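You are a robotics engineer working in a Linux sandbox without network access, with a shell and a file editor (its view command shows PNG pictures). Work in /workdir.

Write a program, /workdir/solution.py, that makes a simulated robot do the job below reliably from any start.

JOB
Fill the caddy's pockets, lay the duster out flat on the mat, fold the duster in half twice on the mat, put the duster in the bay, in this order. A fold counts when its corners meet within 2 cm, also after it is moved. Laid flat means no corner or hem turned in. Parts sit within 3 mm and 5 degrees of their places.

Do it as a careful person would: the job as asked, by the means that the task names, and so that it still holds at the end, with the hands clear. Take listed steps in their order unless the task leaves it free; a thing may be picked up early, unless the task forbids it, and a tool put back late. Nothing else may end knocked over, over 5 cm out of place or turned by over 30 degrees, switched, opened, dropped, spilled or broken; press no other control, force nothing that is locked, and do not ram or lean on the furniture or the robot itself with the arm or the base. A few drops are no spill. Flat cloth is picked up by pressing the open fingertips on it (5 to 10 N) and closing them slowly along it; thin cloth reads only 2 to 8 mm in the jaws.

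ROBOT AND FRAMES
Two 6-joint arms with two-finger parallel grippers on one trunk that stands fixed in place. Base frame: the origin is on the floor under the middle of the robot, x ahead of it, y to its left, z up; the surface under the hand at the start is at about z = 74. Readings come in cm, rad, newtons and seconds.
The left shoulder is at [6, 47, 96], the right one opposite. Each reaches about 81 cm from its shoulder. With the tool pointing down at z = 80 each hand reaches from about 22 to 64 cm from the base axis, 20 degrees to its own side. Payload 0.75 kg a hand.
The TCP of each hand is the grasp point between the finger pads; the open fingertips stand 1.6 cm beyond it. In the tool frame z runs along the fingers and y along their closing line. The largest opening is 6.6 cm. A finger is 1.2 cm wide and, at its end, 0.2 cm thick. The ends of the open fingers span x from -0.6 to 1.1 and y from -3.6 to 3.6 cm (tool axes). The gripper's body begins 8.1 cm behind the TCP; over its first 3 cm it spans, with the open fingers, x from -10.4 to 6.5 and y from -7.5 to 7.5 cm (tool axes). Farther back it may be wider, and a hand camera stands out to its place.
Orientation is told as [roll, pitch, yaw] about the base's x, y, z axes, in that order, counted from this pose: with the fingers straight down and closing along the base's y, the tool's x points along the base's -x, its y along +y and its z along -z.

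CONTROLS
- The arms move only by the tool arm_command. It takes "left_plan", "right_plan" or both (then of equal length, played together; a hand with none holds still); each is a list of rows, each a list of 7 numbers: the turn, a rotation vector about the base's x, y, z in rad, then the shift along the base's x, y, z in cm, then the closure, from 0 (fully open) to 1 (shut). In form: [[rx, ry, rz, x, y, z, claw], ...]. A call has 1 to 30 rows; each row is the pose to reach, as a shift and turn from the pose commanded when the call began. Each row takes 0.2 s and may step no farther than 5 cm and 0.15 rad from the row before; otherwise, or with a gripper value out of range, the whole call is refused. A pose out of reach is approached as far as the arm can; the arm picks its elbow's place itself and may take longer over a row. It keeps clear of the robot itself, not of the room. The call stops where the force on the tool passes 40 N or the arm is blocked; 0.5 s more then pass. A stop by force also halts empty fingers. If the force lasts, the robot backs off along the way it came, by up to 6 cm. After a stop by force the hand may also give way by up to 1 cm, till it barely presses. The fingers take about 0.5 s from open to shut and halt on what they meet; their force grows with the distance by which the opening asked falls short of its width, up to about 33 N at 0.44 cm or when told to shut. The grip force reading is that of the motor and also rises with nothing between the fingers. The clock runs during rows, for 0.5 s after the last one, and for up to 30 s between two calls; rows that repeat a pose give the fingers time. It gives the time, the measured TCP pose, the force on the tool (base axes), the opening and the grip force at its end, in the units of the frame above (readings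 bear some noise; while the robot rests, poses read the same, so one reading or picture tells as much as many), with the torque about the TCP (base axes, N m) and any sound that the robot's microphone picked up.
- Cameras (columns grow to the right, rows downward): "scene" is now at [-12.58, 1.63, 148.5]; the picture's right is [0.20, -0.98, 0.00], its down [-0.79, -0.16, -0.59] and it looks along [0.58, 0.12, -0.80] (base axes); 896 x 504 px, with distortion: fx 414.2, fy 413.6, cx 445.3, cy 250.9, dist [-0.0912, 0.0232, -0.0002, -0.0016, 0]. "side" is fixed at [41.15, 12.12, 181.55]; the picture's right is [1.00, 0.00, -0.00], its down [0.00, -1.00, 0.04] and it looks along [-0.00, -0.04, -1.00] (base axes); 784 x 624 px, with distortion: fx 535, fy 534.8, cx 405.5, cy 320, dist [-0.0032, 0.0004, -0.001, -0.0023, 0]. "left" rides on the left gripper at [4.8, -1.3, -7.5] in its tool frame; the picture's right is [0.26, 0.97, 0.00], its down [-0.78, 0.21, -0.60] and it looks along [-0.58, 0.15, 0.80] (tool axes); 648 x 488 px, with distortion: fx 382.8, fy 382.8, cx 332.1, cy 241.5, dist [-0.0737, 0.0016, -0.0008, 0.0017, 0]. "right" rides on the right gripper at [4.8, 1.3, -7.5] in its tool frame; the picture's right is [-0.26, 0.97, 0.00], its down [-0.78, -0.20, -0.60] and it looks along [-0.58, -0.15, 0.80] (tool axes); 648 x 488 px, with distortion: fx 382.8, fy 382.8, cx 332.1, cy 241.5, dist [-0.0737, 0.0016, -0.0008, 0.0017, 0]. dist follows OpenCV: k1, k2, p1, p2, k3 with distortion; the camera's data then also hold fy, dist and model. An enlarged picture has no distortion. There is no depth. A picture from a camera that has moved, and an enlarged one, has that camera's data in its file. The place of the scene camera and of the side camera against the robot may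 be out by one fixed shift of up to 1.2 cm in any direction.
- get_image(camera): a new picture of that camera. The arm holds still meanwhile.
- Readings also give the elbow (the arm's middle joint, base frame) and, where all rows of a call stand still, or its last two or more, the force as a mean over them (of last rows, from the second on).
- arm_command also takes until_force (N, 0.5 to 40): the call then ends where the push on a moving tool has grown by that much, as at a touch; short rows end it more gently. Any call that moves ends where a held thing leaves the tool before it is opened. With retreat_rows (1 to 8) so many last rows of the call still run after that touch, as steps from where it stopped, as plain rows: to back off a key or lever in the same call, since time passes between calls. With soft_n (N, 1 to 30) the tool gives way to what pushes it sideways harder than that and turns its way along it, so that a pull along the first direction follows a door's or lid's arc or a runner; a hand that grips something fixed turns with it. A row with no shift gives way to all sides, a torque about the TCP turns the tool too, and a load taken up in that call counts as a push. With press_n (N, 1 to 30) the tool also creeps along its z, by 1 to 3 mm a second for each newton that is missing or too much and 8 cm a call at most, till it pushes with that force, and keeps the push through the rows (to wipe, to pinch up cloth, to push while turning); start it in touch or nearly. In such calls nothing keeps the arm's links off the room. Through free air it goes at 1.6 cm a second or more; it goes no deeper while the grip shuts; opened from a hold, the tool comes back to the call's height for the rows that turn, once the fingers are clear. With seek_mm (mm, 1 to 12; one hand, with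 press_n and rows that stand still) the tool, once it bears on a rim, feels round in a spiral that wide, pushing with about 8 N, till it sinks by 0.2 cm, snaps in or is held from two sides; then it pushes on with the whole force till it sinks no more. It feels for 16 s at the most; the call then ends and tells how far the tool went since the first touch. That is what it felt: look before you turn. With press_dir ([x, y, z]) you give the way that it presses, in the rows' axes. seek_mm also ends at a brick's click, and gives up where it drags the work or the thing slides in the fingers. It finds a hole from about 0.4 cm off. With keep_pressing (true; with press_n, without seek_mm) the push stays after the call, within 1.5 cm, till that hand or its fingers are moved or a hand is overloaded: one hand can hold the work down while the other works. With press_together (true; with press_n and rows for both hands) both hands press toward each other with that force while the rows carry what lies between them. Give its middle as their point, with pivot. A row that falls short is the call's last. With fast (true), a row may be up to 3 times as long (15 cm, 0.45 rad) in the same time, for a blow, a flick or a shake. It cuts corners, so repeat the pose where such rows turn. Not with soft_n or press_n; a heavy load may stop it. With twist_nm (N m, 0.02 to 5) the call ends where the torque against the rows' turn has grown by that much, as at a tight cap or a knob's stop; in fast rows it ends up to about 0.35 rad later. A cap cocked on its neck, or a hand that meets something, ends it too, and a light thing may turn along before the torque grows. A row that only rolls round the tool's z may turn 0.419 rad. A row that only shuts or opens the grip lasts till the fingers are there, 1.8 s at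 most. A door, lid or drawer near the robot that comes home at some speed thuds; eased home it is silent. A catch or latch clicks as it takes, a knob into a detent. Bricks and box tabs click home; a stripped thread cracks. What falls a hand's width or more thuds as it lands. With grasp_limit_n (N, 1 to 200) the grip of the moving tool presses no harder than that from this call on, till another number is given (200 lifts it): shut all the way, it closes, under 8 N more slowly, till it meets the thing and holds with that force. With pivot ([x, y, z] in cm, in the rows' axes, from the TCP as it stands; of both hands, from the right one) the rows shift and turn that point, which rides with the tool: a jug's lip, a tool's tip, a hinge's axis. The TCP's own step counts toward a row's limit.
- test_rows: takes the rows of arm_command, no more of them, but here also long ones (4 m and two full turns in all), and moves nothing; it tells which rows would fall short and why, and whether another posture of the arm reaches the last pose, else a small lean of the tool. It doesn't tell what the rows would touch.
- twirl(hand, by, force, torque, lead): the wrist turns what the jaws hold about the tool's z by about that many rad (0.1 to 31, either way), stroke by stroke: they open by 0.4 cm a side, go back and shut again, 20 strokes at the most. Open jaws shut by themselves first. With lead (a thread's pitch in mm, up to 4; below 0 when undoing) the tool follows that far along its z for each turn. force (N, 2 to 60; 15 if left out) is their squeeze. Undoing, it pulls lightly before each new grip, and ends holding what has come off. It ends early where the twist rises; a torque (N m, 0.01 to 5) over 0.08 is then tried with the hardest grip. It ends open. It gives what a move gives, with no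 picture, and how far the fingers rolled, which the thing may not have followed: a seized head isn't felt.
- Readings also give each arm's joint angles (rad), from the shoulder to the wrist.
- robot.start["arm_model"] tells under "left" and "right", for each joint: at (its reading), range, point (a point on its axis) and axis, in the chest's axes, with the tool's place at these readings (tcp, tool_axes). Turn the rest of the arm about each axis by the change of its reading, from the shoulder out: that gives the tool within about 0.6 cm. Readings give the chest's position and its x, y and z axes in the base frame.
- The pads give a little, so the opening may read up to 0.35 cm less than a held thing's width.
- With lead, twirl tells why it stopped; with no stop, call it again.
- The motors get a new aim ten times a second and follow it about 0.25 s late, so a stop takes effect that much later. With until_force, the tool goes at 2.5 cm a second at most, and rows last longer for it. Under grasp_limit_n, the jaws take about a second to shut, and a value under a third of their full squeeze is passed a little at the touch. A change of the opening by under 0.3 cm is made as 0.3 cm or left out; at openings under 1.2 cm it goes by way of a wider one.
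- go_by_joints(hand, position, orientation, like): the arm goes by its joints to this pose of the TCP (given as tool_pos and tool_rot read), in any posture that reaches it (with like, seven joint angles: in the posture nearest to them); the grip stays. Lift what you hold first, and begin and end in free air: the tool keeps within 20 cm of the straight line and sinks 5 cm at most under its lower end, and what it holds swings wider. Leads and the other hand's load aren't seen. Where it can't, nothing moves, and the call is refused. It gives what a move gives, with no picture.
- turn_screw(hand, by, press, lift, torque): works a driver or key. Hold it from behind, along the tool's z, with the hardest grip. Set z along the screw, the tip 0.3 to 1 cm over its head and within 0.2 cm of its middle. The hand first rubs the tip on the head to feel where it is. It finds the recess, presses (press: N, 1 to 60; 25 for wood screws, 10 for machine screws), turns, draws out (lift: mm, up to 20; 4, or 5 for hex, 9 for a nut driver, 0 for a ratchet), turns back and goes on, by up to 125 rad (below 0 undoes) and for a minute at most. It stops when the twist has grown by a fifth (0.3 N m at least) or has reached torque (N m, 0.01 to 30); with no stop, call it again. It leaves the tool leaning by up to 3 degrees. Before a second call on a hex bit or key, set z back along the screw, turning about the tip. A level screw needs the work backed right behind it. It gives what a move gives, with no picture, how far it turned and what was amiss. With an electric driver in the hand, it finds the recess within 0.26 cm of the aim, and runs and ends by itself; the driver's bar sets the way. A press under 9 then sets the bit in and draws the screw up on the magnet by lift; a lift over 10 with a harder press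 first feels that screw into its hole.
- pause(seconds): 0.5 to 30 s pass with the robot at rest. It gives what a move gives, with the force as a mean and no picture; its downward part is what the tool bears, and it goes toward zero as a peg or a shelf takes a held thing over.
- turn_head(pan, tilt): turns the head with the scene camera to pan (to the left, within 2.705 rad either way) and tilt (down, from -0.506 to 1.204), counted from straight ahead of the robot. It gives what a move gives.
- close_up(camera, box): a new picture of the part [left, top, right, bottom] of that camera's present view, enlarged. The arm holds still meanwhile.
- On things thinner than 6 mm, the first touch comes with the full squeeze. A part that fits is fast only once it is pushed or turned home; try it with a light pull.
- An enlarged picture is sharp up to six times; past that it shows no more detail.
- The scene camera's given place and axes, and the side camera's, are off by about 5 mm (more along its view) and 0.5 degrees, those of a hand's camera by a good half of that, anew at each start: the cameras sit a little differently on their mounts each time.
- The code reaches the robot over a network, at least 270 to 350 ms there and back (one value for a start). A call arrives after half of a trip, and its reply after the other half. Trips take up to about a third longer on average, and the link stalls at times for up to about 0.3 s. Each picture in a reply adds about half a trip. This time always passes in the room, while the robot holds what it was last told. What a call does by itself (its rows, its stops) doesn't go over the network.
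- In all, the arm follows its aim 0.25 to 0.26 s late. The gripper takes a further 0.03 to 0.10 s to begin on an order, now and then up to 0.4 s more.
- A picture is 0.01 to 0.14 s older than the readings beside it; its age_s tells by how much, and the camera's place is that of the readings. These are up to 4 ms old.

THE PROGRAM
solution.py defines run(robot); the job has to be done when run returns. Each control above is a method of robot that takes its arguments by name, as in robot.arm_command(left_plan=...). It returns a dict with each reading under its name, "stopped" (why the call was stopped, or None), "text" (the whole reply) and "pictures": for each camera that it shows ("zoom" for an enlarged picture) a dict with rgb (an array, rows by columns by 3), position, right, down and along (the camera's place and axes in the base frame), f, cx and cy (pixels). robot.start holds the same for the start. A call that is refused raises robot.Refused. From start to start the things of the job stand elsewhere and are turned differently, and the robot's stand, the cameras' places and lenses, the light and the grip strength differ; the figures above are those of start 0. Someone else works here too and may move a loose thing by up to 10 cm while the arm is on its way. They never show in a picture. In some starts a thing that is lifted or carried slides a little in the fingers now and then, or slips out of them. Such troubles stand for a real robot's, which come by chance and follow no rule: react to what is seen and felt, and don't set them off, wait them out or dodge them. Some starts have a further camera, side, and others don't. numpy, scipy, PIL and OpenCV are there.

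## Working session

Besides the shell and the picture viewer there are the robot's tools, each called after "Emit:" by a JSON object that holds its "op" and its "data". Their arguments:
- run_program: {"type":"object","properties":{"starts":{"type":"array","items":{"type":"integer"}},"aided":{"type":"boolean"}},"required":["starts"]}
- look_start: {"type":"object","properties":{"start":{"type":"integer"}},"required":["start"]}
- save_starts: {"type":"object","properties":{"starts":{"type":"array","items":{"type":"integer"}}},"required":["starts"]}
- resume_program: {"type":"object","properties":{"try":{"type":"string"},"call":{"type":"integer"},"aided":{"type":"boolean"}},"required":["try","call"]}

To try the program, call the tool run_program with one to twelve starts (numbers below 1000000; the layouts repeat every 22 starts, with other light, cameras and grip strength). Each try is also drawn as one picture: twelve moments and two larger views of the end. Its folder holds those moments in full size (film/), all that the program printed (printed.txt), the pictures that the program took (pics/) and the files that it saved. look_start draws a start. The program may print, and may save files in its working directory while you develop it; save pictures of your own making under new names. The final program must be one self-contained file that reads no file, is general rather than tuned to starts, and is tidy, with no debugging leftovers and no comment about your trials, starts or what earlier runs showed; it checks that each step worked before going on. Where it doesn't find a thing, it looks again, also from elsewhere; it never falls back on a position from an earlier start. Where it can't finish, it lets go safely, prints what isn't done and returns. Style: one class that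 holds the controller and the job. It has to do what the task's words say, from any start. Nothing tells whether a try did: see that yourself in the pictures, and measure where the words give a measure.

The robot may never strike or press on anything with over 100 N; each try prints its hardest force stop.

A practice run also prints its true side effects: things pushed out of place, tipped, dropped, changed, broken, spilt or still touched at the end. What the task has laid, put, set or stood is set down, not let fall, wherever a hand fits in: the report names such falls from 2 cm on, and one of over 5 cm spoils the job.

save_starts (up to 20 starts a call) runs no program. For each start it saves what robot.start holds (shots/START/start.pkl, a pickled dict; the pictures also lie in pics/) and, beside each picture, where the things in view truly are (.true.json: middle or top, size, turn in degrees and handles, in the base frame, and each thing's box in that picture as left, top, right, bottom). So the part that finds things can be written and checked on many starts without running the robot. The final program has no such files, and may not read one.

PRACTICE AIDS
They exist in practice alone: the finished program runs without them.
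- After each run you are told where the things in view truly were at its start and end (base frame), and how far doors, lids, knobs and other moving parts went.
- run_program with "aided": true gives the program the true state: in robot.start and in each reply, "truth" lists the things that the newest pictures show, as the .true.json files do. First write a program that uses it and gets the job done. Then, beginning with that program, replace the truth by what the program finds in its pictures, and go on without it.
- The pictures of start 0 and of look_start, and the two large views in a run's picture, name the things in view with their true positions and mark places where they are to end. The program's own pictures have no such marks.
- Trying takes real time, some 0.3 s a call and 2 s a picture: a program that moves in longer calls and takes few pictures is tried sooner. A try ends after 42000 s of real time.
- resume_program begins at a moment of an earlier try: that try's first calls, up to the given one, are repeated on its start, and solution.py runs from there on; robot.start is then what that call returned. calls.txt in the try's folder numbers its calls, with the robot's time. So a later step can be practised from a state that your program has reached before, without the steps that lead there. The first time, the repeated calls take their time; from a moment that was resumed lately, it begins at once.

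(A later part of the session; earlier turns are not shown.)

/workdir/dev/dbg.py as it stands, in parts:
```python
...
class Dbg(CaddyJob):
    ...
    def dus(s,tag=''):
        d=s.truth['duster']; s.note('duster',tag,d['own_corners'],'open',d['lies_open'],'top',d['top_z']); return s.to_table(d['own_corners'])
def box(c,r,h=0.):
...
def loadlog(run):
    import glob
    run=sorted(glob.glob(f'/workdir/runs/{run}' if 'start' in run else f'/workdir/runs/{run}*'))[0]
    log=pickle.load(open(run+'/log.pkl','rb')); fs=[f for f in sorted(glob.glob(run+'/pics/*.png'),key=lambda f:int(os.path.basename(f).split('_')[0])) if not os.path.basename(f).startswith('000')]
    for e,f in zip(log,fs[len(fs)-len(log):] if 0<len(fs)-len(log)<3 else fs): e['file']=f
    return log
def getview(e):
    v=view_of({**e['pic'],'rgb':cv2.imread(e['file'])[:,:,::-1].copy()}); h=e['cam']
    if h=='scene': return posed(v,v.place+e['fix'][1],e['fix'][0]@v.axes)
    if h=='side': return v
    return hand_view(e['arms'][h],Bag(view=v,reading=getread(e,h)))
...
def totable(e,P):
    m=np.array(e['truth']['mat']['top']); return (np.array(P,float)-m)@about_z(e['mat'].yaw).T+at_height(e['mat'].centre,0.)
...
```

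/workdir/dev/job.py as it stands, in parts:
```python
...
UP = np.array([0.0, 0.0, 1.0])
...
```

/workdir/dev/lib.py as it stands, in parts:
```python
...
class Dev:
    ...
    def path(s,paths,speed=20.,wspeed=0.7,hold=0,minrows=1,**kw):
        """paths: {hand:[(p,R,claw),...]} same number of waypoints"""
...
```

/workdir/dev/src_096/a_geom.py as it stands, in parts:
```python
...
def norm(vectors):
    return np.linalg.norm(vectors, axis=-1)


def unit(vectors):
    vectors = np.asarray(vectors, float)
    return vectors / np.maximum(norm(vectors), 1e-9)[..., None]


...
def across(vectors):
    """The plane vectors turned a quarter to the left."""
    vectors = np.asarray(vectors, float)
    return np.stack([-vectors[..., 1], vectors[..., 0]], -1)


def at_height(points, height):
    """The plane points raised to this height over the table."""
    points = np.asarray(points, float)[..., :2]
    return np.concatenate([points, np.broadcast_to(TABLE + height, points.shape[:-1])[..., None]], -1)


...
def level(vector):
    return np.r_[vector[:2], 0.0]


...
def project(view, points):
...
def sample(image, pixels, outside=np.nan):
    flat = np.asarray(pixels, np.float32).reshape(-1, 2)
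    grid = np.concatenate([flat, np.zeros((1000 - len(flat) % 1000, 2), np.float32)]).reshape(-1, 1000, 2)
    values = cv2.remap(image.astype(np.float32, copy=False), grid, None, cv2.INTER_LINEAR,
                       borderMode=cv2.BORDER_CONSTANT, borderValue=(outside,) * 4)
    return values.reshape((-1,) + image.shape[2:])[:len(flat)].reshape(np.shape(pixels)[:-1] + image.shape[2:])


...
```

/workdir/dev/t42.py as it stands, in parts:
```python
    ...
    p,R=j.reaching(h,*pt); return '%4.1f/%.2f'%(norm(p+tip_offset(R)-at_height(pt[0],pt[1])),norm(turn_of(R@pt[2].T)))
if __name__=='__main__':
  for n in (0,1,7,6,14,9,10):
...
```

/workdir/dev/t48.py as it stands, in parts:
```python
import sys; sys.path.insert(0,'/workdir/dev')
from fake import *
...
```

```bash
cd /workdir; for s in 0 3 7 10 13 14 16 1 6 8; do echo "== $s"; awk '/PARTS/{p=1} p' runs/096_start$s/log.txt | grep "LOOK\|PASS\|MISSED\|FOLD1\|strip\|ER1 fold1" | sed 's/|p[0-9]*//; s/true //; s/top .*\[/[/' | cut -c1-135 | awk '/LOOK/{if(l)print l; l=$0; next} /PASS|MISSED/{l=l" "$2" "$3; next} {if(l)print l; l=""; print} END{if(l)print l}' | cut -c1-160 | head -24; done
```

```text
== 0
[146|t313|r744] LOOK 0.29 at [ 4.42 17.58] [ 7.96 29.69 14.39 17.89] -14 [0.04 1.34 1.56 0.25] 5.37 0.64 0.27 [8.6, 14.2, 19.8, 12.3, 2 PASS trail
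[164|t356|r942] LOOK 0.31 at [-11.27   0.29] [12.31 20.56 16.81 20.94] 1 [0.56 0.36 0.17 4.07] 3.92 0.66 0.32 [13.8, 21.2, 23.1, 5.9, 2 PASS rough
[191|t432|r1465] LOOK 0.54 at [  1.41 -10.77] [18.62 29.51 22.86 20.08] -41 [0.89 1.53 0.37 1.57] 1.83 0.72 0.51 [22.6, 15.7, 28.4, 8.1 PASS rough
[211|t492|r1890] LOOK 0.75 at [-10.22 -12.59] [21.86 25.89 25.95 29.16] 4 [0.35 0.74 0.03 3.51] 2.36 0.26 0.75 [25.4, 18.3, 27.4, 16.6, PASS rough
[230|t537|r2208] LOOK 0.97 at [ -5.87 -12.22] [29.85 29.56 28.67 27.99] -1 [2.42 0.57 0.52 0.23] 1.76 0.06 0.95 [25.6, 24.5, 28.3, 29.8 PASS hem
[249|t579|r2486] LOOK 0.89 at [-6.21 -3.24] [30.64 29.81 23.07 29.97] -15 [2.72 0.91 1.38 1.25] 1.90 0.31 0.88 [26.2, 25.4, 23.0, 28.2, MISSED  PASS turn
[270|t630|r2753] LOOK 0.94 at [-7.11 -3.31] [31.96 30.72 23.99 29.64] -13 [2.75 2.81 0.64 0.89] 2.19 0.26 0.94 [25.8, 25.6, 22.6, 27.1, PASS hem
[289|t673|r2966] LOOK 0.91 at [-5.63 -4.02] [30.72 27.59 25.95 30.95] -9 [2.83 0.93 2.22 1.89] 3.38 0.31 0.91 [26.2, 25.7, 20.8, 26.6,  PASS turn
[309|t736|r3337] LOOK 0.63 at [  1.56 -16.08] [25.18 19.32 20.86 31.77] 6 [0.36 2.56 0.2  4.64] 2.83 0.53 0.61 [18.5, 16.2, 16.9, 25.6, PASS trail
== 3
[137|t288|r681] LOOK 0.28 at [ 4.86 23.03] [14.95 30.67 11.81 13.07] -13 [0.36 4.13 0.3  0.24] 5.04 0.71 0.24 [6.9, 13.2, 14.5, 12.5, 1 PASS trail
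[150|t323|r839] LOOK 0.38 at [-12.11  -4.44] [12.03 28.69 17.7  31.19] 23 [2.02 0.4  6.71 1.56] 3.65 0.85 0.37 [14.0, 16.5, 15.6, 14.2, PASS rough
[165|t362|r1064] LOOK 0.39 at [-10.45 -13.02] [13.81 30.79 14.19 22.06] 0 [0.52 3.61 2.09 3.78] 3.45 0.44 0.42 [20.6, 13.3, 27.2, 7.0,  PASS rough
[197|t428|r1436] LOOK 0.68 at [  4.03 -11.77] [15.97 27.73 31.85 28.44] -43 [0.07 2.69 1.28 3.25] 2.45 0.71 0.68 [27.8, 28.6, 28.9, 9.4 MISSED  PASS rough
[217|t470|r1651] LOOK 0.69 at [  4.14 -11.44] [16.51 27.35 31.59 28.42] -42 [0.57 2.46 1.31 3.54] 2.49 0.59 0.7 [27.8, 29.0, 28.1, 10.3 MISSED  PASS rough
[239|t517|r1900] LOOK 0.76 at [  5.24 -11.08] [19.48 26.43 31.29 28.01] -37 [0.68 2.05 1.48 2.05] 2.97 0.35 0.75 [27.9, 29.1, 29.2, 13. MISSED  PASS rough
[260|t563|r2177] LOOK 0.75 at [  5.29 -10.97] [19.7  27.   31.3  27.35] -36 [0.33 2.13 1.41 2.25] 3.05 0.40 0.75 [28.0, 29.2, 27.9, 13. PASS rough
[280|t616|r2554] LOOK 0.85 at [ -7.46 -10.52] [23.33 27.97 27.75 29.94] -5 [1.66 0.41 0.75 0.81] 1.56 0.14 0.83 [29.1, 22.5, 22.4, 22.1 PASS hem
[298|t664|r2845] LOOK 0.98 at [-3.13 -4.08] [30.33 29.15 27.17 29.47] 1 [1.5  0.08 0.2  0.13] 1.02 0.12 0.95 [29.5, 25.4, 28.9, 29.1, 3 PASS tug
[304|t680|r2890] LOOK 0.96 at [-2.05 -4.27] [29.81 29.01 26.56 29.45] 5 [1.34 0.09 0.13 0.08] 0.89 0.10 0.94 [29.3, 25.6, 28.7, 28.8, 3 PASS turn
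[322|t720|r3068] LOOK 0.84 at [ -0.04 -11.36] [23.49 29.9  26.18 28.77] 2 [0.71 0.57 0.94 1.73] 1.23 0.09 0.83 [26.2, 22.2, 29.5, 18.3, PASS hem
[345|t778|r3391] LOOK 0.97 at [-4.21 -2.86] [29.36 29.07 28.28 29.12] -6 [0.64 0.14 0.76 0.89] 0.59 0.03 0.96 [29.0, 27.6, 28.7, 28.7,  PASS draw
== 7
[151|t308|r726] LOOK 0.25 at [ 5.3  18.26] [ 8.28 28.83 13.73 15.83] -14 [1.51 0.94 1.97 0.11] 3.34 0.73 0.22 [9.4, 13.3, 12.3, 12.4, 2 PASS trail
[164|t341|r862] LOOK 0.54 at [-9.63 -0.54] [10.62 35.27 21.03 40.26] 31 [1.26 0.08 9.13 2.66] 5.20 0.86 0.53 [25.6, 16.3, 19.9, 26.8, 4 MISSED  PASS rough
[185|t386|r1039] LOOK 0.51 at [-9.64  1.06] [11.51 35.05 21.54 37.6 ] 30 [ 1.94  0.05 10.48  0.92] 5.46 0.86 0.52 [25.0, 15.0, 18.3, 26 MISSED  PASS rough
[206|t429|r1250] LOOK 0.49 at [-8.91  0.5 ] [ 9.22 36.22 21.12 33.3 ] 27 [ 2.59  0.2  10.11  1.28] 5.19 0.54 0.5 [22.4, 15.5, 18.9, 23. MISSED  PASS rough
[225|t470|r1432] LOOK 0.50 at [-8.63 -0.63] [11.06 31.84 19.58 36.77] 26 [2.08 0.52 7.6  2.92] 4.70 0.70 0.5 [21.8, 16.2, 19.9, 23.4, 3 PASS trail
[238|t502|r1597] LOOK 0.33 at [-8.66  3.22] [12.4  25.21 11.34 34.83] 32 [2.15 3.06 1.52 1.9 ] 2.34 0.67 0.34 [22.2, 10.3, 10.8, 20.3,  MISSED  PASS rough
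[259|t548|r1867] LOOK 0.34 at [-8.17  2.42] [13.87 24.17 10.96 35.12] 29 [3.34 2.64 1.36 1.59] 2.02 0.67 0.34 [22.8, 9.4, 10.3, 21.0, 2 PASS rough
[282|t614|r2506] LOOK 0.50 at [ 4.82 -7.76] [ 3.72 30.69 29.4  46.8 ] -44 [10.02  6.79  0.33  0.86] 3.52 1.00 0.5 [28.7, 19.6, 13.2, 26 PASS rough
[302|t663|r2821] LOOK 0.79 at [-8.1  -6.67] [31.1  23.89 21.21 28.34] -0 [1.83 0.84 0.06 0.08] 5.45 0.34 0.77 [29.2, 28.6, 27.0, 22.7,  PASS rough
[321|t703|r3019] LOOK 0.86 at [-7.06 -9.43] [28.18 25.28 29.67 25.6 ] -7 [1.69 0.36 0.38 0.91] 2.79 0.07 0.86 [29.1, 27.8, 22.9, 28.2,  PASS rough
[347|t759|r3296] LOOK 0.89 at [-8.73 -6.45] [24.7  29.48 28.1  28.88] 9 [0.07 0.46 0.24 1.67] 1.28 0.09 0.88 [28.6, 22.2, 27.3, 29.0, 3 PASS turn
== 10
[130|t267|r649] LOOK 0.23 at [-5.67 20.21] [ 8.31 29.06 12.98 14.7 ] -32 [1.43 1.27 1.94 0.19] 4.98 0.75 0.24 [8.5, 14.4, 14.1, 15.6, 2 PASS trail
[145|t304|r819] LOOK 0.35 at [-1.78 22.27] [11.91 33.1  15.79 17.65] -7 [2.58 0.03 6.22 0.6 ] 5.88 0.72 0.36 [7.9, 21.0, 23.1, 13.6, 28 MISSED  PASS rough
[165|t348|r998] LOOK 0.38 at [-3.89 23.69] [28.42 13.81 26.9  27.99] 42 [9.24 1.06 4.6  0.2 ] 3.48 0.99 0.39 [8.6, 20.6, 23.3, 18.1, 29 PASS rough
[182|t388|r1229] LOOK 0.81 at [-0.69 11.06] [29.2  24.2  28.73 23.76] -2 [0.14 0.38 0.44 0.29] 0.79 0.06 0.82 [28.5, 18.4, 29.2, 18.6,  PASS rough
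[198|t433|r1454] LOOK 0.91 at [-0.11 12.92] [25.2  27.28 31.23 30.58] 6 [0.89 3.69 1.17 0.8 ] 3.19 0.29 0.91 [29.6, 20.1, 25.8, 29.7, 3 PASS hem
[214|t475|r1758] LOOK 0.85 at [-2.82  5.14] [24.21 28.89 27.13 29.99] -2 [0.74 3.28 0.63 0.52] 2.41 0.12 0.86 [25.8, 21.8, 26.5, 29.5,  PASS hem
[233|t522|r2090] LOOK 0.87 at [-4.75  4.89] [27.54 30.98 28.41 23.82] 6 [0.65 3.23 0.86 0.54] 2.11 0.28 0.86 [29.1, 24.5, 24.4, 26.1, 3 PASS turn
[256|t572|r2541] LOOK 0.75 at [ 6.84 11.25] [21.73 29.57 22.27 29.58] 6 [0.11 2.64 0.73 0.71] 1.88 0.04 0.73 [14.4, 26.5, 11.0, 26.1, 3 PASS rough
[280|t624|r2882] LOOK 0.88 at [-3.68 16.06] [25.47 26.18 31.53 27.78] 9 [0.34 0.7  1.19 0.89] 2.88 0.22 0.87 [29.5, 27.9, 27.2, 21.7, 3 PASS rough
[305|t682|r3203] LOOK 0.93 at [-2.09 11.67] [29.35 30.69 30.01 23.73] 4 [0.14 0.99 1.06 0.22] 0.77 0.20 0.91 [29.7, 28.8, 23.1, 24.7, 4 PASS hem
== 13
[137|t262|r625] LOOK 0.24 at [ 6.74 26.02] [13.51 28.01  8.56 15.95] -10 [1.95 3.27 0.14 0.14] 4.56 0.72 0.24 [7.6, 16.0, 16.9, 8.2, 22 PASS trail
[153|t299|r808] LOOK 0.39 at [-4.62 22.52] [ 8.5  26.02 16.87 26.43] 12 [0.24 0.33 1.53 0.24] 1.20 0.18 0.4 [4.9, 28.5, 18.7, 14.3, 26. PASS rough
[181|t381|r1301] LOOK 0.69 at [ 2.15 14.33] [17.8  29.94 26.21 26.13] -25 [0.06 1.16 0.53 0.19] 1.59 0.51 0.67 [22.5, 28.8, 9.2, 29.2,  PASS rough
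[205|t430|r1551] LOOK 0.94 at [-3.29 11.13] [29.91 30.28 28.58 26.54] -8 [0.87 2.03 1.8  1.62] 1.90 0.14 0.94 [25.9, 28.8, 27.3, 28.2,  PASS turn
[223|t468|r1801] LOOK 0.85 at [ 4.37 14.35] [22.8  29.54 27.15 29.52] -8 [0.43 0.91 0.28 1.15] 1.33 0.15 0.83 [22.2, 29.4, 17.7, 28.4,  PASS hem
[241|t507|r2035] LOOK 1.01 at [-0.96  1.51] [29.08 29.77 30.05 29.11] 2 [0.2  0.32 0.34 0.18] 0.32 0.04 1.0 [29.6, 29.5, 29.1, 29.2, 41
[241|t507|r2035] FOLD1
[275|t573|r2622] LOOK 0.49 at [-4.35  2.26] [12.69 29.69 15.9  29.02] -3 [0.06 0.14 0.95 0.1 ] 1.26 0.08 0.51 [3.9, 25.4, 1.0, 29.2, 28
[275|t573|r2622] ER1 fold1    [ -0.3  -0.9 -0.1] [ -2.4   3.1 -0.2] top 1.8
[275|t573|r2622]   strip 3.9 (False, True)
[276|t573|r2624] LOOK 0.49 at [-4.35  2.26] [12.69 29.69 15.91 29.02] -3 [0.06 0.13 0.95 0.1 ] 1.25 0.08 0.51 [3.9, 25.4, 1.0, 29.2, 28 PASS rough
[306|t636|r2970] LOOK 0.99 at [ 0.95 11.11] [28.74 29.2  29.48 29.53] 3 [0.27 0.12 1.95 0.46] 1.35 0.02 0.99 [27.7, 27.2, 28.9, 29.3, 4 PASS turn
[331|t696|r3300] LOOK 0.84 at [3.89 9.44] [27.17 29.55 22.52 29.36] 10 [1.48 0.34 0.39 0.32] 1.29 0.19 0.82 [19.7, 26.5, 22.0, 29.4, 37 PASS hem
== 14
[122|t258|r610] LOOK 0.21 at [ 5.11 20.58] [ 9.31 27.77  6.62 20.27] -10 [1.46 2.28 0.45 1.08] 3.68 0.59 0.2 [9.2, 12.9, 10.3, 16.1, 21 PASS trail
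[135|t296|r800] LOOK 0.32 at [-2.04  5.64] [13.33 27.95 10.45 22.78] -13 [0.17 2.93 1.85 0.7 ] 1.80 0.46 0.35 [5.6, 16.3, 3.9, 11.5, 11 PASS rough
[158|t354|r1117] LOOK 0.90 at [ 3.49 -5.11] [30.46 30.53 29.05 22.78] 11 [0.12 1.63 0.43 1.14] 1.53 0.26 0.89 [28.8, 18.1, 28.5, 29.4,  PASS turn
[175|t391|r1301] LOOK 0.84 at [ 5.57 -2.59] [25.62 29.9  23.86 28.91] 6 [0.89 0.6  0.83 0.38] 0.84 0.08 0.83 [19.1, 28.7, 21.4, 27.5, 3 PASS hem
[193|t430|r1477] LOOK 0.99 at [ 1.31 -0.18] [29.17 29.58 29.16 29.29] -3 [0.65 0.1  2.82 0.36] 1.94 0.03 0.98 [25.6, 26.2, 29.5, 28.9,  PASS hem
[216|t478|r1776] LOOK 0.98 at [-1.4  -3.56] [28.8  29.02 29.32 29.54] -14 [0.56 0.32 2.85 0.56] 2.02 0.05 0.97 [26.1, 25.8, 29.3, 29.1, PASS bend
[223|t497|r1823] LOOK 0.98 at [-1.4  -3.56] [28.81 29.03 29.32 29.54] -14 [0.56 0.33 2.86 0.56] 2.03 0.05 0.97 [26.1, 25.8, 29.3, 29.1, PASS turn
[240|t536|r2090] LOOK 0.81 at [ 7.17 -6.21] [25.13 29.49 21.38 29.78] 5 [0.43 0.47 0.2  0.38] 1.15 0.14 0.77 [16.2, 27.0, 20.9, 29.2, 3 PASS hem
[259|t577|r2402] LOOK 1.00 at [ 1.56 -3.62] [29.58 29.52 29.32 29.41] -0 [0.25 2.52 0.07 0.96] 1.77 0.03 0.99 [27.9, 27.8, 26.5, 26.2,  PASS hem
[276|t615|r2691] LOOK 0.99 at [ 0.6 -0. ] [28.88 29.43 29.32 29.58] 3 [0.19 2.5  0.25 1.33] 1.71 0.01 0.98 [27.7, 27.8, 26.0, 26.1, 41. PASS bend
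[288|t645|r2800] LOOK 1.00 at [-1.28  1.72] [29.86 29.68 29.07 29.41] 2 [0.24 3.21 0.19 1.34] 2.20 0.03 0.98 [27.6, 27.7, 26.9, 26.5, 4 PASS turn
[306|t684|r3000] LOOK 0.80 at [ 7.25 -2.36] [22.63 29.54 24.34 29.52] -0 [0.13 0.27 2.31 0.76] 1.67 0.07 0.76 [17.2, 27.2, 17.1, 29.2,  PASS rough
[329|t733|r3268] LOOK 0.88 at [-0.33 -2.84] [30.4  30.45 27.4  23.1 ] -7 [0.65 0.13 2.47 0.42] 2.82 0.35 0.87 [19.3, 27.3, 29.2, 27.8,  PASS hem
== 16
[157|t308|r745] LOOK 0.25 at [ 3.99 22.99] [ 8.21 29.95 14.71 14.59] -23 [0.47 1.62 2.24 0.93] 4.12 0.76 0.24 [8.5, 13.1, 16.6, 12.1, 2 PASS trail
[181|t362|r1057] LOOK 0.34 at [-4.59 20.5 ] [13.56 20.91 20.27 22.69] 22 [4.52 1.   2.31 1.06] 2.64 0.79 0.36 [17.7, 12.8, 16.6, 6.9, 1 PASS rough
[206|t427|r1447] LOOK 0.68 at [7.13 6.32] [25.44 26.5  22.6  23.24] 8 [2.81 0.68 0.44 0.36] 2.07 0.14 0.67 [22.5, 22.3, 19.5, 25.7, 32. PASS rough
[221|t466|r1668] LOOK 0.97 at [3.75 7.7 ] [28.16 29.14 29.09 29.06] -2 [0.45 0.34 0.59 0.22] 0.46 0.02 0.96 [29.2, 28.9, 29.3, 27.7, 41 PASS draw
[227|t480|r1710] LOOK 0.99 at [2.56 2.8 ] [28.52 29.77 29.16 29.15] -1 [0.52 0.09 0.77 0.17] 0.65 0.04 0.98 [29.2, 29.4, 29.4, 28.1, 41
[227|t480|r1710] FOLD1
[269|t580|r2434] LOOK 0.50 at [0.42 1.76] [14.22 29.76 14.4  30.56] -1 [1.58 0.89 0.13 0.36] 1.22 0.04 0.5 [29.1, 2.2, 29.2, 4.2, 31.3,
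[269|t580|r2434] ER1 fold1    [ -3.8   1.8  0.0] [  0.2   2.2  0.0] top 1.8
[269|t580|r2434]   strip 4.2 (False, True)
[270|t580|r2436] LOOK 0.50 at [0.41 1.76] [14.22 29.76 14.39 30.55] -1 [1.59 0.88 0.13 0.35] 1.23 0.05 0.5 [29.1, 2.2, 29.2, 4.2, 31.3, PASS rough
[289|t620|r2704] LOOK 0.41 at [ 4.18 21.46] [33.31 22.83 30.66  4.7 ] 26 [0.95 4.8  0.55 2.75] 2.27 0.94 0.4 [12.7, 11.3, 19.7, 25.1, 5 PASS rough
[310|t679|r3066] LOOK 0.64 at [2.17 9.43] [24.75 19.17 28.4  21.43] 12 [0.07 0.05 1.25 0.13] 2.49 0.24 0.64 [16.5, 24.8, 18.8, 26.4, 32 PASS rough
[329|t720|r3264] LOOK 0.88 at [2.48 6.38] [29.05 25.49 29.6  25.96] 0 [0.38 0.15 0.41 1.98] 1.52 0.04 0.89 [22.1, 29.5, 21.2, 24.9, 36. PASS rough
== 1
[139|t297|r739] LOOK 0.26 at [-2.31 27.6 ] [15.12 30.14  9.58 15.  ] 2 [1.78 4.46 0.55 0.22] 5.62 0.83 0.24 [7.5, 14.4, 16.2, 10.7, 21. PASS trail
[152|t331|r909] LOOK 0.36 at [-13.73   0.68] [12.09 21.62 16.97 26.16] -11 [1.62 1.8  1.3  3.74] 3.14 0.33 0.37 [7.0, 14.5, 11.4, 12.3, PASS rough
[175|t391|r1241] LOOK 0.74 at [-4.16 -9.38] [20.79 27.51 31.44 25.11] -24 [2.69 4.38 1.4  1.57] 3.13 0.35 0.72 [29.4, 17.4, 12.3, 26.7, PASS rough
[195|t434|r1422] LOOK 0.90 at [ -8.34 -15.07] [29.98 29.62 27.12 25.85] -3 [3.1  0.67 0.5  1.43] 2.68 0.16 0.9 [28.7, 25.1, 25.4, 26.1, PASS turn
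[218|t484|r1726] LOOK 0.78 at [  1.09 -15.28] [25.61 29.19 20.98 29.19] 5 [1.8  2.04 0.45 0.27] 1.41 0.19 0.75 [28.0, 14.2, 28.2, 18.3, PASS hem
[236|t525|r2017] LOOK 1.00 at [-2.66 -1.12] [29.98 29.73 28.63 28.99] 3 [0.63 0.75 0.74 0.44] 0.67 0.06 0.98 [29.0, 28.8, 28.4, 29.0, 4
[236|t525|r2017] FOLD1
[279|t608|r2679] LOOK 0.46 at [-9.16 -2.41] [13.84 29.78 13.19 29.59] 1 [0.47 0.14 0.33 1.09] 0.86 0.06 0.48 [28.9, 2.1, 29.4, 0.9, 30.
[279|t608|r2679] ER1 fold1    [ -0.8  -0.5  0.0] [ -1.9  -1.0  0.0] top 3.1
[279|t608|r2679]   strip 2.1 (True, True)
[285|t624|r2740] LOOK 0.49 at [ -9.73 -16.11] [15.95 29.94 12.69 29.84] -0 [0.57 0.75 0.18 1.08] 0.89 0.13 0.52 [29.1, 2.1, 29.7, 0.9, 
[329|t717|r3450] LOOK 0.25 at [-9.45 -8.27] [16.3  14.76 13.88 14.91] 6 [0.94 1.06 0.83 0.46] 0.79 0.25 0.24 [7.6, 7.2, 0.6, 0.4, 0.7, 
== 6
[131|t270|r650] LOOK 0.27 at [ 8.16 25.03] [12.44 29.84 10.64 15.96] -13 [1.88 2.61 1.05 0.83] 4.26 0.69 0.24 [7.1, 13.9, 16.3, 12.6, 2 PASS trail
[144|t308|r835] LOOK 0.37 at [-4.44  1.48] [ 9.05 32.58 16.44 26.05] 23 [1.64 2.72 3.8  3.91] 2.89 0.54 0.37 [5.1, 21.2, 3.3, 24.1, 26. PASS rough
[165|t370|r1279] LOOK 0.54 at [-10.2   -9.67] [33.14 26.98  8.81 25.22] -42 [3.06 4.37 0.46 1.56] 2.38 0.81 0.55 [26.5, 21.7, 5.1, 26.0 PASS rough
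[188|t422|r1581] LOOK 0.66 at [ 3.65 -6.87] [ 2.96 30.53 34.01 40.  ] -27 [0.2  1.07 1.02 7.21] 5.62 0.83 0.63 [28.0, 20.7, 13.4, 29.4, PASS rough
[208|t463|r1844] LOOK 0.99 at [-2.9  -9.11] [28.02 29.36 30.27 29.18] 1 [0.48 0.94 0.55 0.16] 1.60 0.07 0.98 [29.2, 28.4, 27.3, 28.6, 4 PASS tug
[215|t478|r1906] LOOK 1.00 at [-3.59 -9.21] [28.85 29.16 29.97 29.31] 4 [0.34 0.45 0.28 0.16] 1.23 0.02 0.98 [29.3, 28.6, 28.9, 28.6, 4 PASS hem
[231|t515|r2212] LOOK 1.00 at [-2.23 -2.86] [29.2  29.08 29.64 29.39] -2 [0.09 0.29 0.29 0.23] 0.62 0.02 0.98 [29.3, 28.9, 28.3, 28.9, 
[231|t515|r2212] FOLD1
[265|t584|r2767] LOOK 0.49 at [-4.15 -2.26] [13.69 29.6  14.78 29.58] -1 [0.12 0.28 0.18 0.48] 0.71 0.03 0.49 [0.7, 28.9, 2.0, 28.9, 28
[265|t584|r2767] ER1 fold1    [ -1.1   0.3 -1.6] [ -0.3   0.3 -0.5] top 1.9
[265|t584|r2767]   strip 1.1 (False, True)
[271|t599|r2813] LOOK 0.50 at [ -4.48 -11.35] [13.74 29.63 14.75 29.64] -1 [0.18 0.23 0.1  0.34] 0.58 0.03 0.52 [0.7, 29.2, 1.9, 29.2, 
[316|t706|r3381] LOOK 0.29 at [-6.21 -6.97] [20.83 12.56 19.97 16.14] -38 [0.52 0.09 0.46 5.27] 2.83 0.62 0.29 [4.7, 8.9, 20.1, 12.7, 1
[317|t706|r3384] LOOK 0.29 at [-6.22 -6.94] [20.84 12.52 19.98 16.13] -38 [0.5  0.1  0.47 5.25] 2.87 0.62 0.29 [4.7, 8.9, 20.1, 12.7, 1 PASS rough
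== 8
[130|t263|r621] LOOK 0.23 at [ 4.69 18.31] [ 8.84 32.02 18.14 10.72] -28 [0.22 2.39 3.87 0.97] 3.60 0.88 0.21 [7.3, 13.2, 13.3, 11.8, 2 PASS trail
[143|t296|r794] LOOK 0.32 at [-8.82  4.92] [10.57 23.25 14.49 30.73] -0 [1.44 2.43 1.64 5.45] 2.65 0.59 0.34 [15.3, 9.1, 8.1, 16.8, 24. PASS rough
[162|t345|r1074] LOOK 0.45 at [ 3.03 -8.46] [16.9  11.52 24.88 37.8 ] 5 [1.18 1.46 0.47 5.14] 6.86 0.77 0.43 [22.1, 27.0, 23.9, 25.4, 3 PASS rough
[183|t394|r1385] LOOK 0.59 at [-4.4  -7.81] [20.36 21.96 31.94 20.4 ] 13 [2.14 1.25 2.18 0.65] 3.12 0.41 0.6 [13.1, 16.4, 28.9, 24.7, 2 PASS rough
[201|t435|r1630] LOOK 0.95 at [ 0.08 -9.63] [27.94 28.62 29.78 29.11] 5 [0.27 3.59 1.01 0.72] 2.75 0.09 0.94 [26.3, 23.3, 28.3, 28.6, 4 PASS turn
[219|t481|r1935] LOOK 0.81 at [-1.36 -7.84] [23.41 29.63 24.1  29.45] 4 [0.71 0.39 0.68 0.07] 1.44 0.03 0.8 [27.3, 20.0, 29.1, 20.8, 36 PASS hem
[243|t538|r2389] LOOK 0.98 at [-3.19 -3.12] [27.99 28.64 30.02 29.24] -6 [0.08 0.08 0.37 0.68] 0.52 0.08 0.97 [29.0, 26.8, 28.5, 29.6,  PASS tug
[249|t552|r2436] LOOK 1.01 at [-2.76 -2.95] [29.24 29.4  29.64 29.57] -7 [0.22 0.43 0.28 0.32] 0.50 0.03 0.99 [29.1, 28.5, 28.8, 29.5,  PASS draw
[255|t566|r2476] LOOK 1.01 at [-3.14 -2.43] [28.89 29.45 29.44 29.87] -5 [0.28 0.5  0.32 0.39] 0.41 0.03 0.99 [29.1, 28.4, 28.7, 29.5,  PASS draw
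[261|t579|r2517] LOOK 1.01 at [-3.13 -2.45] [28.94 29.46 29.47 29.78] -5 [0.2  0.52 0.31 0.4 ] 0.41 0.03 0.99 [29.1, 28.4, 28.7, 29.5,  PASS draw
[267|t592|r2553] LOOK 1.01 at [-3.19 -2.39] [29.06 29.47 29.33 29.82] -5 [0.26 0.55 0.32 0.33] 0.45 0.03 0.99 [29.0, 28.4, 28.6, 29.5,  PASS hem
[290|t642|r2861] LOOK 1.01 at [-2.76 -1.91] [29.43 29.61 29.61 29.11] 3 [0.12 0.46 0.06 0.2 ] 0.49 0.04 1.0 [28.7, 28.8, 29.2, 29.6, 41
[290|t642|r2861] FOLD1
[325|t713|r3279] LOOK 0.49 at [-7.46 -2.17] [14.68 29.93 13.75 29.73] 0 [0.37 0.71 0.07 0.27] 0.68 0.06 0.52 [28.9, 1.2, 29.3, 0.8, 29.
[325|t713|r3279] ER1 fold1    [  0.4   0.5 -1.0] [ -0.8   0.1 -0.2] top 1.8
[325|t713|r3279]   strip 0.8 (True, True)
[331|t728|r3334] LOOK 0.49 at [ -7.71 -11.72] [14.7  29.99 13.61 29.91] 1 [0.5  0.74 0.23 0.2 ] 0.65 0.06 0.51 [29.1, 1.1, 29.6, 0.8, 2
[367|t803|r3968] LOOK 0.25 at [-10.03  -8.66] [14.87 14.82 13.47 15.62] 21 [0.4  0.71 0.98 0.2 ] 0.78 0.13 0.25 [1.9, 1.0, 0.6, 1.3, 1.
[387|t849|r4151] LOOK 0.25 at [-11.09  -8.45] [14.7  14.69 14.08 15.06] 19 [0.19 0.6  1.03 0.17] 0.75 0.08 0.25 [1.7, 0.8, 0.8, 1.2, 1.
```

```bash
cd /workdir; cat > dev/t49.py <<'E'
import sys; sys.path.insert(0,'/workdir/dev')
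from dbg import *
def samples(runs):
  for r in runs:
    for e in loadlog(r):
      if str(e['tag']).startswith(('low','zoom')) and 'order' in e: yield r,e
def hems(v,c):
    side=level(across(unit(c[:2]-v.place[:2]))); U,W=np.arange(-5,3.5,.04),np.arange(3.2,-1.2,-.02)
    P=at_height(c,0.)+U[None,:,None]*side+W[:,None,None]*UP
    rgb=sample(v.rgb,project(v,P),0.)
    light=np.log(ndimage.gaussian_filter(rgb[...,0]+rgb[...,1],(.8,1.5))+12)
    drop=np.roll(light,2,0)-np.roll(light,-2,0)
    sm=ndimage.gaussian_filter(rgb,(1,1.5,0)); r,g,b=np.moveaxis(sm,-1,0)
    cloth=(r>.85*g)&(r-b>.12*(r+g+b)*.7+3)
    pk=(drop==ndimage.maximum_filter1d(drop,13,0))&(drop>.16)&np.roll(cloth,2,0)&np.roll(cloth,-2,0)
    return U,W,rgb,pk,cloth,side
if __name__=='__main__':
  ims=[]
  for r,e in samples(sys.argv[1:]):
    v=getview(e); C=totable(e,e['truth']['duster']['own_corners']); c=C.mean(0); U,W,rgb,pk,cloth,side=hems(v,c)
    im=np.clip(rgb[:,:,::-1]*1.2,0,255).astype(np.uint8); o=im.copy(); o[pk]=(255,0,255); o[cloth^ndimage.binary_erosion(cloth)]=(255,255,0)
    im=cv2.resize(np.hstack([im,o]),None,fx=2.1,fy=1.3,interpolation=cv2.INTER_NEAREST)
    cv2.putText(im,f"{r} {e['n']} {e['tag']} {norm(C[:,None]-C[None]).max():.1f}",(3,14),0,.5,(255,255,255),1); ims.append(im)
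  ims+=[ims[0]*0]*(len(ims)%2)
  cv2.imwrite('v/s.png',np.vstack([np.hstack(ims[i:i+2]) for i in range(0,len(ims),2)]))
E
python3 dev/t49.py 096_start8 096_start9 097_start5
```

```text
(no output)
```

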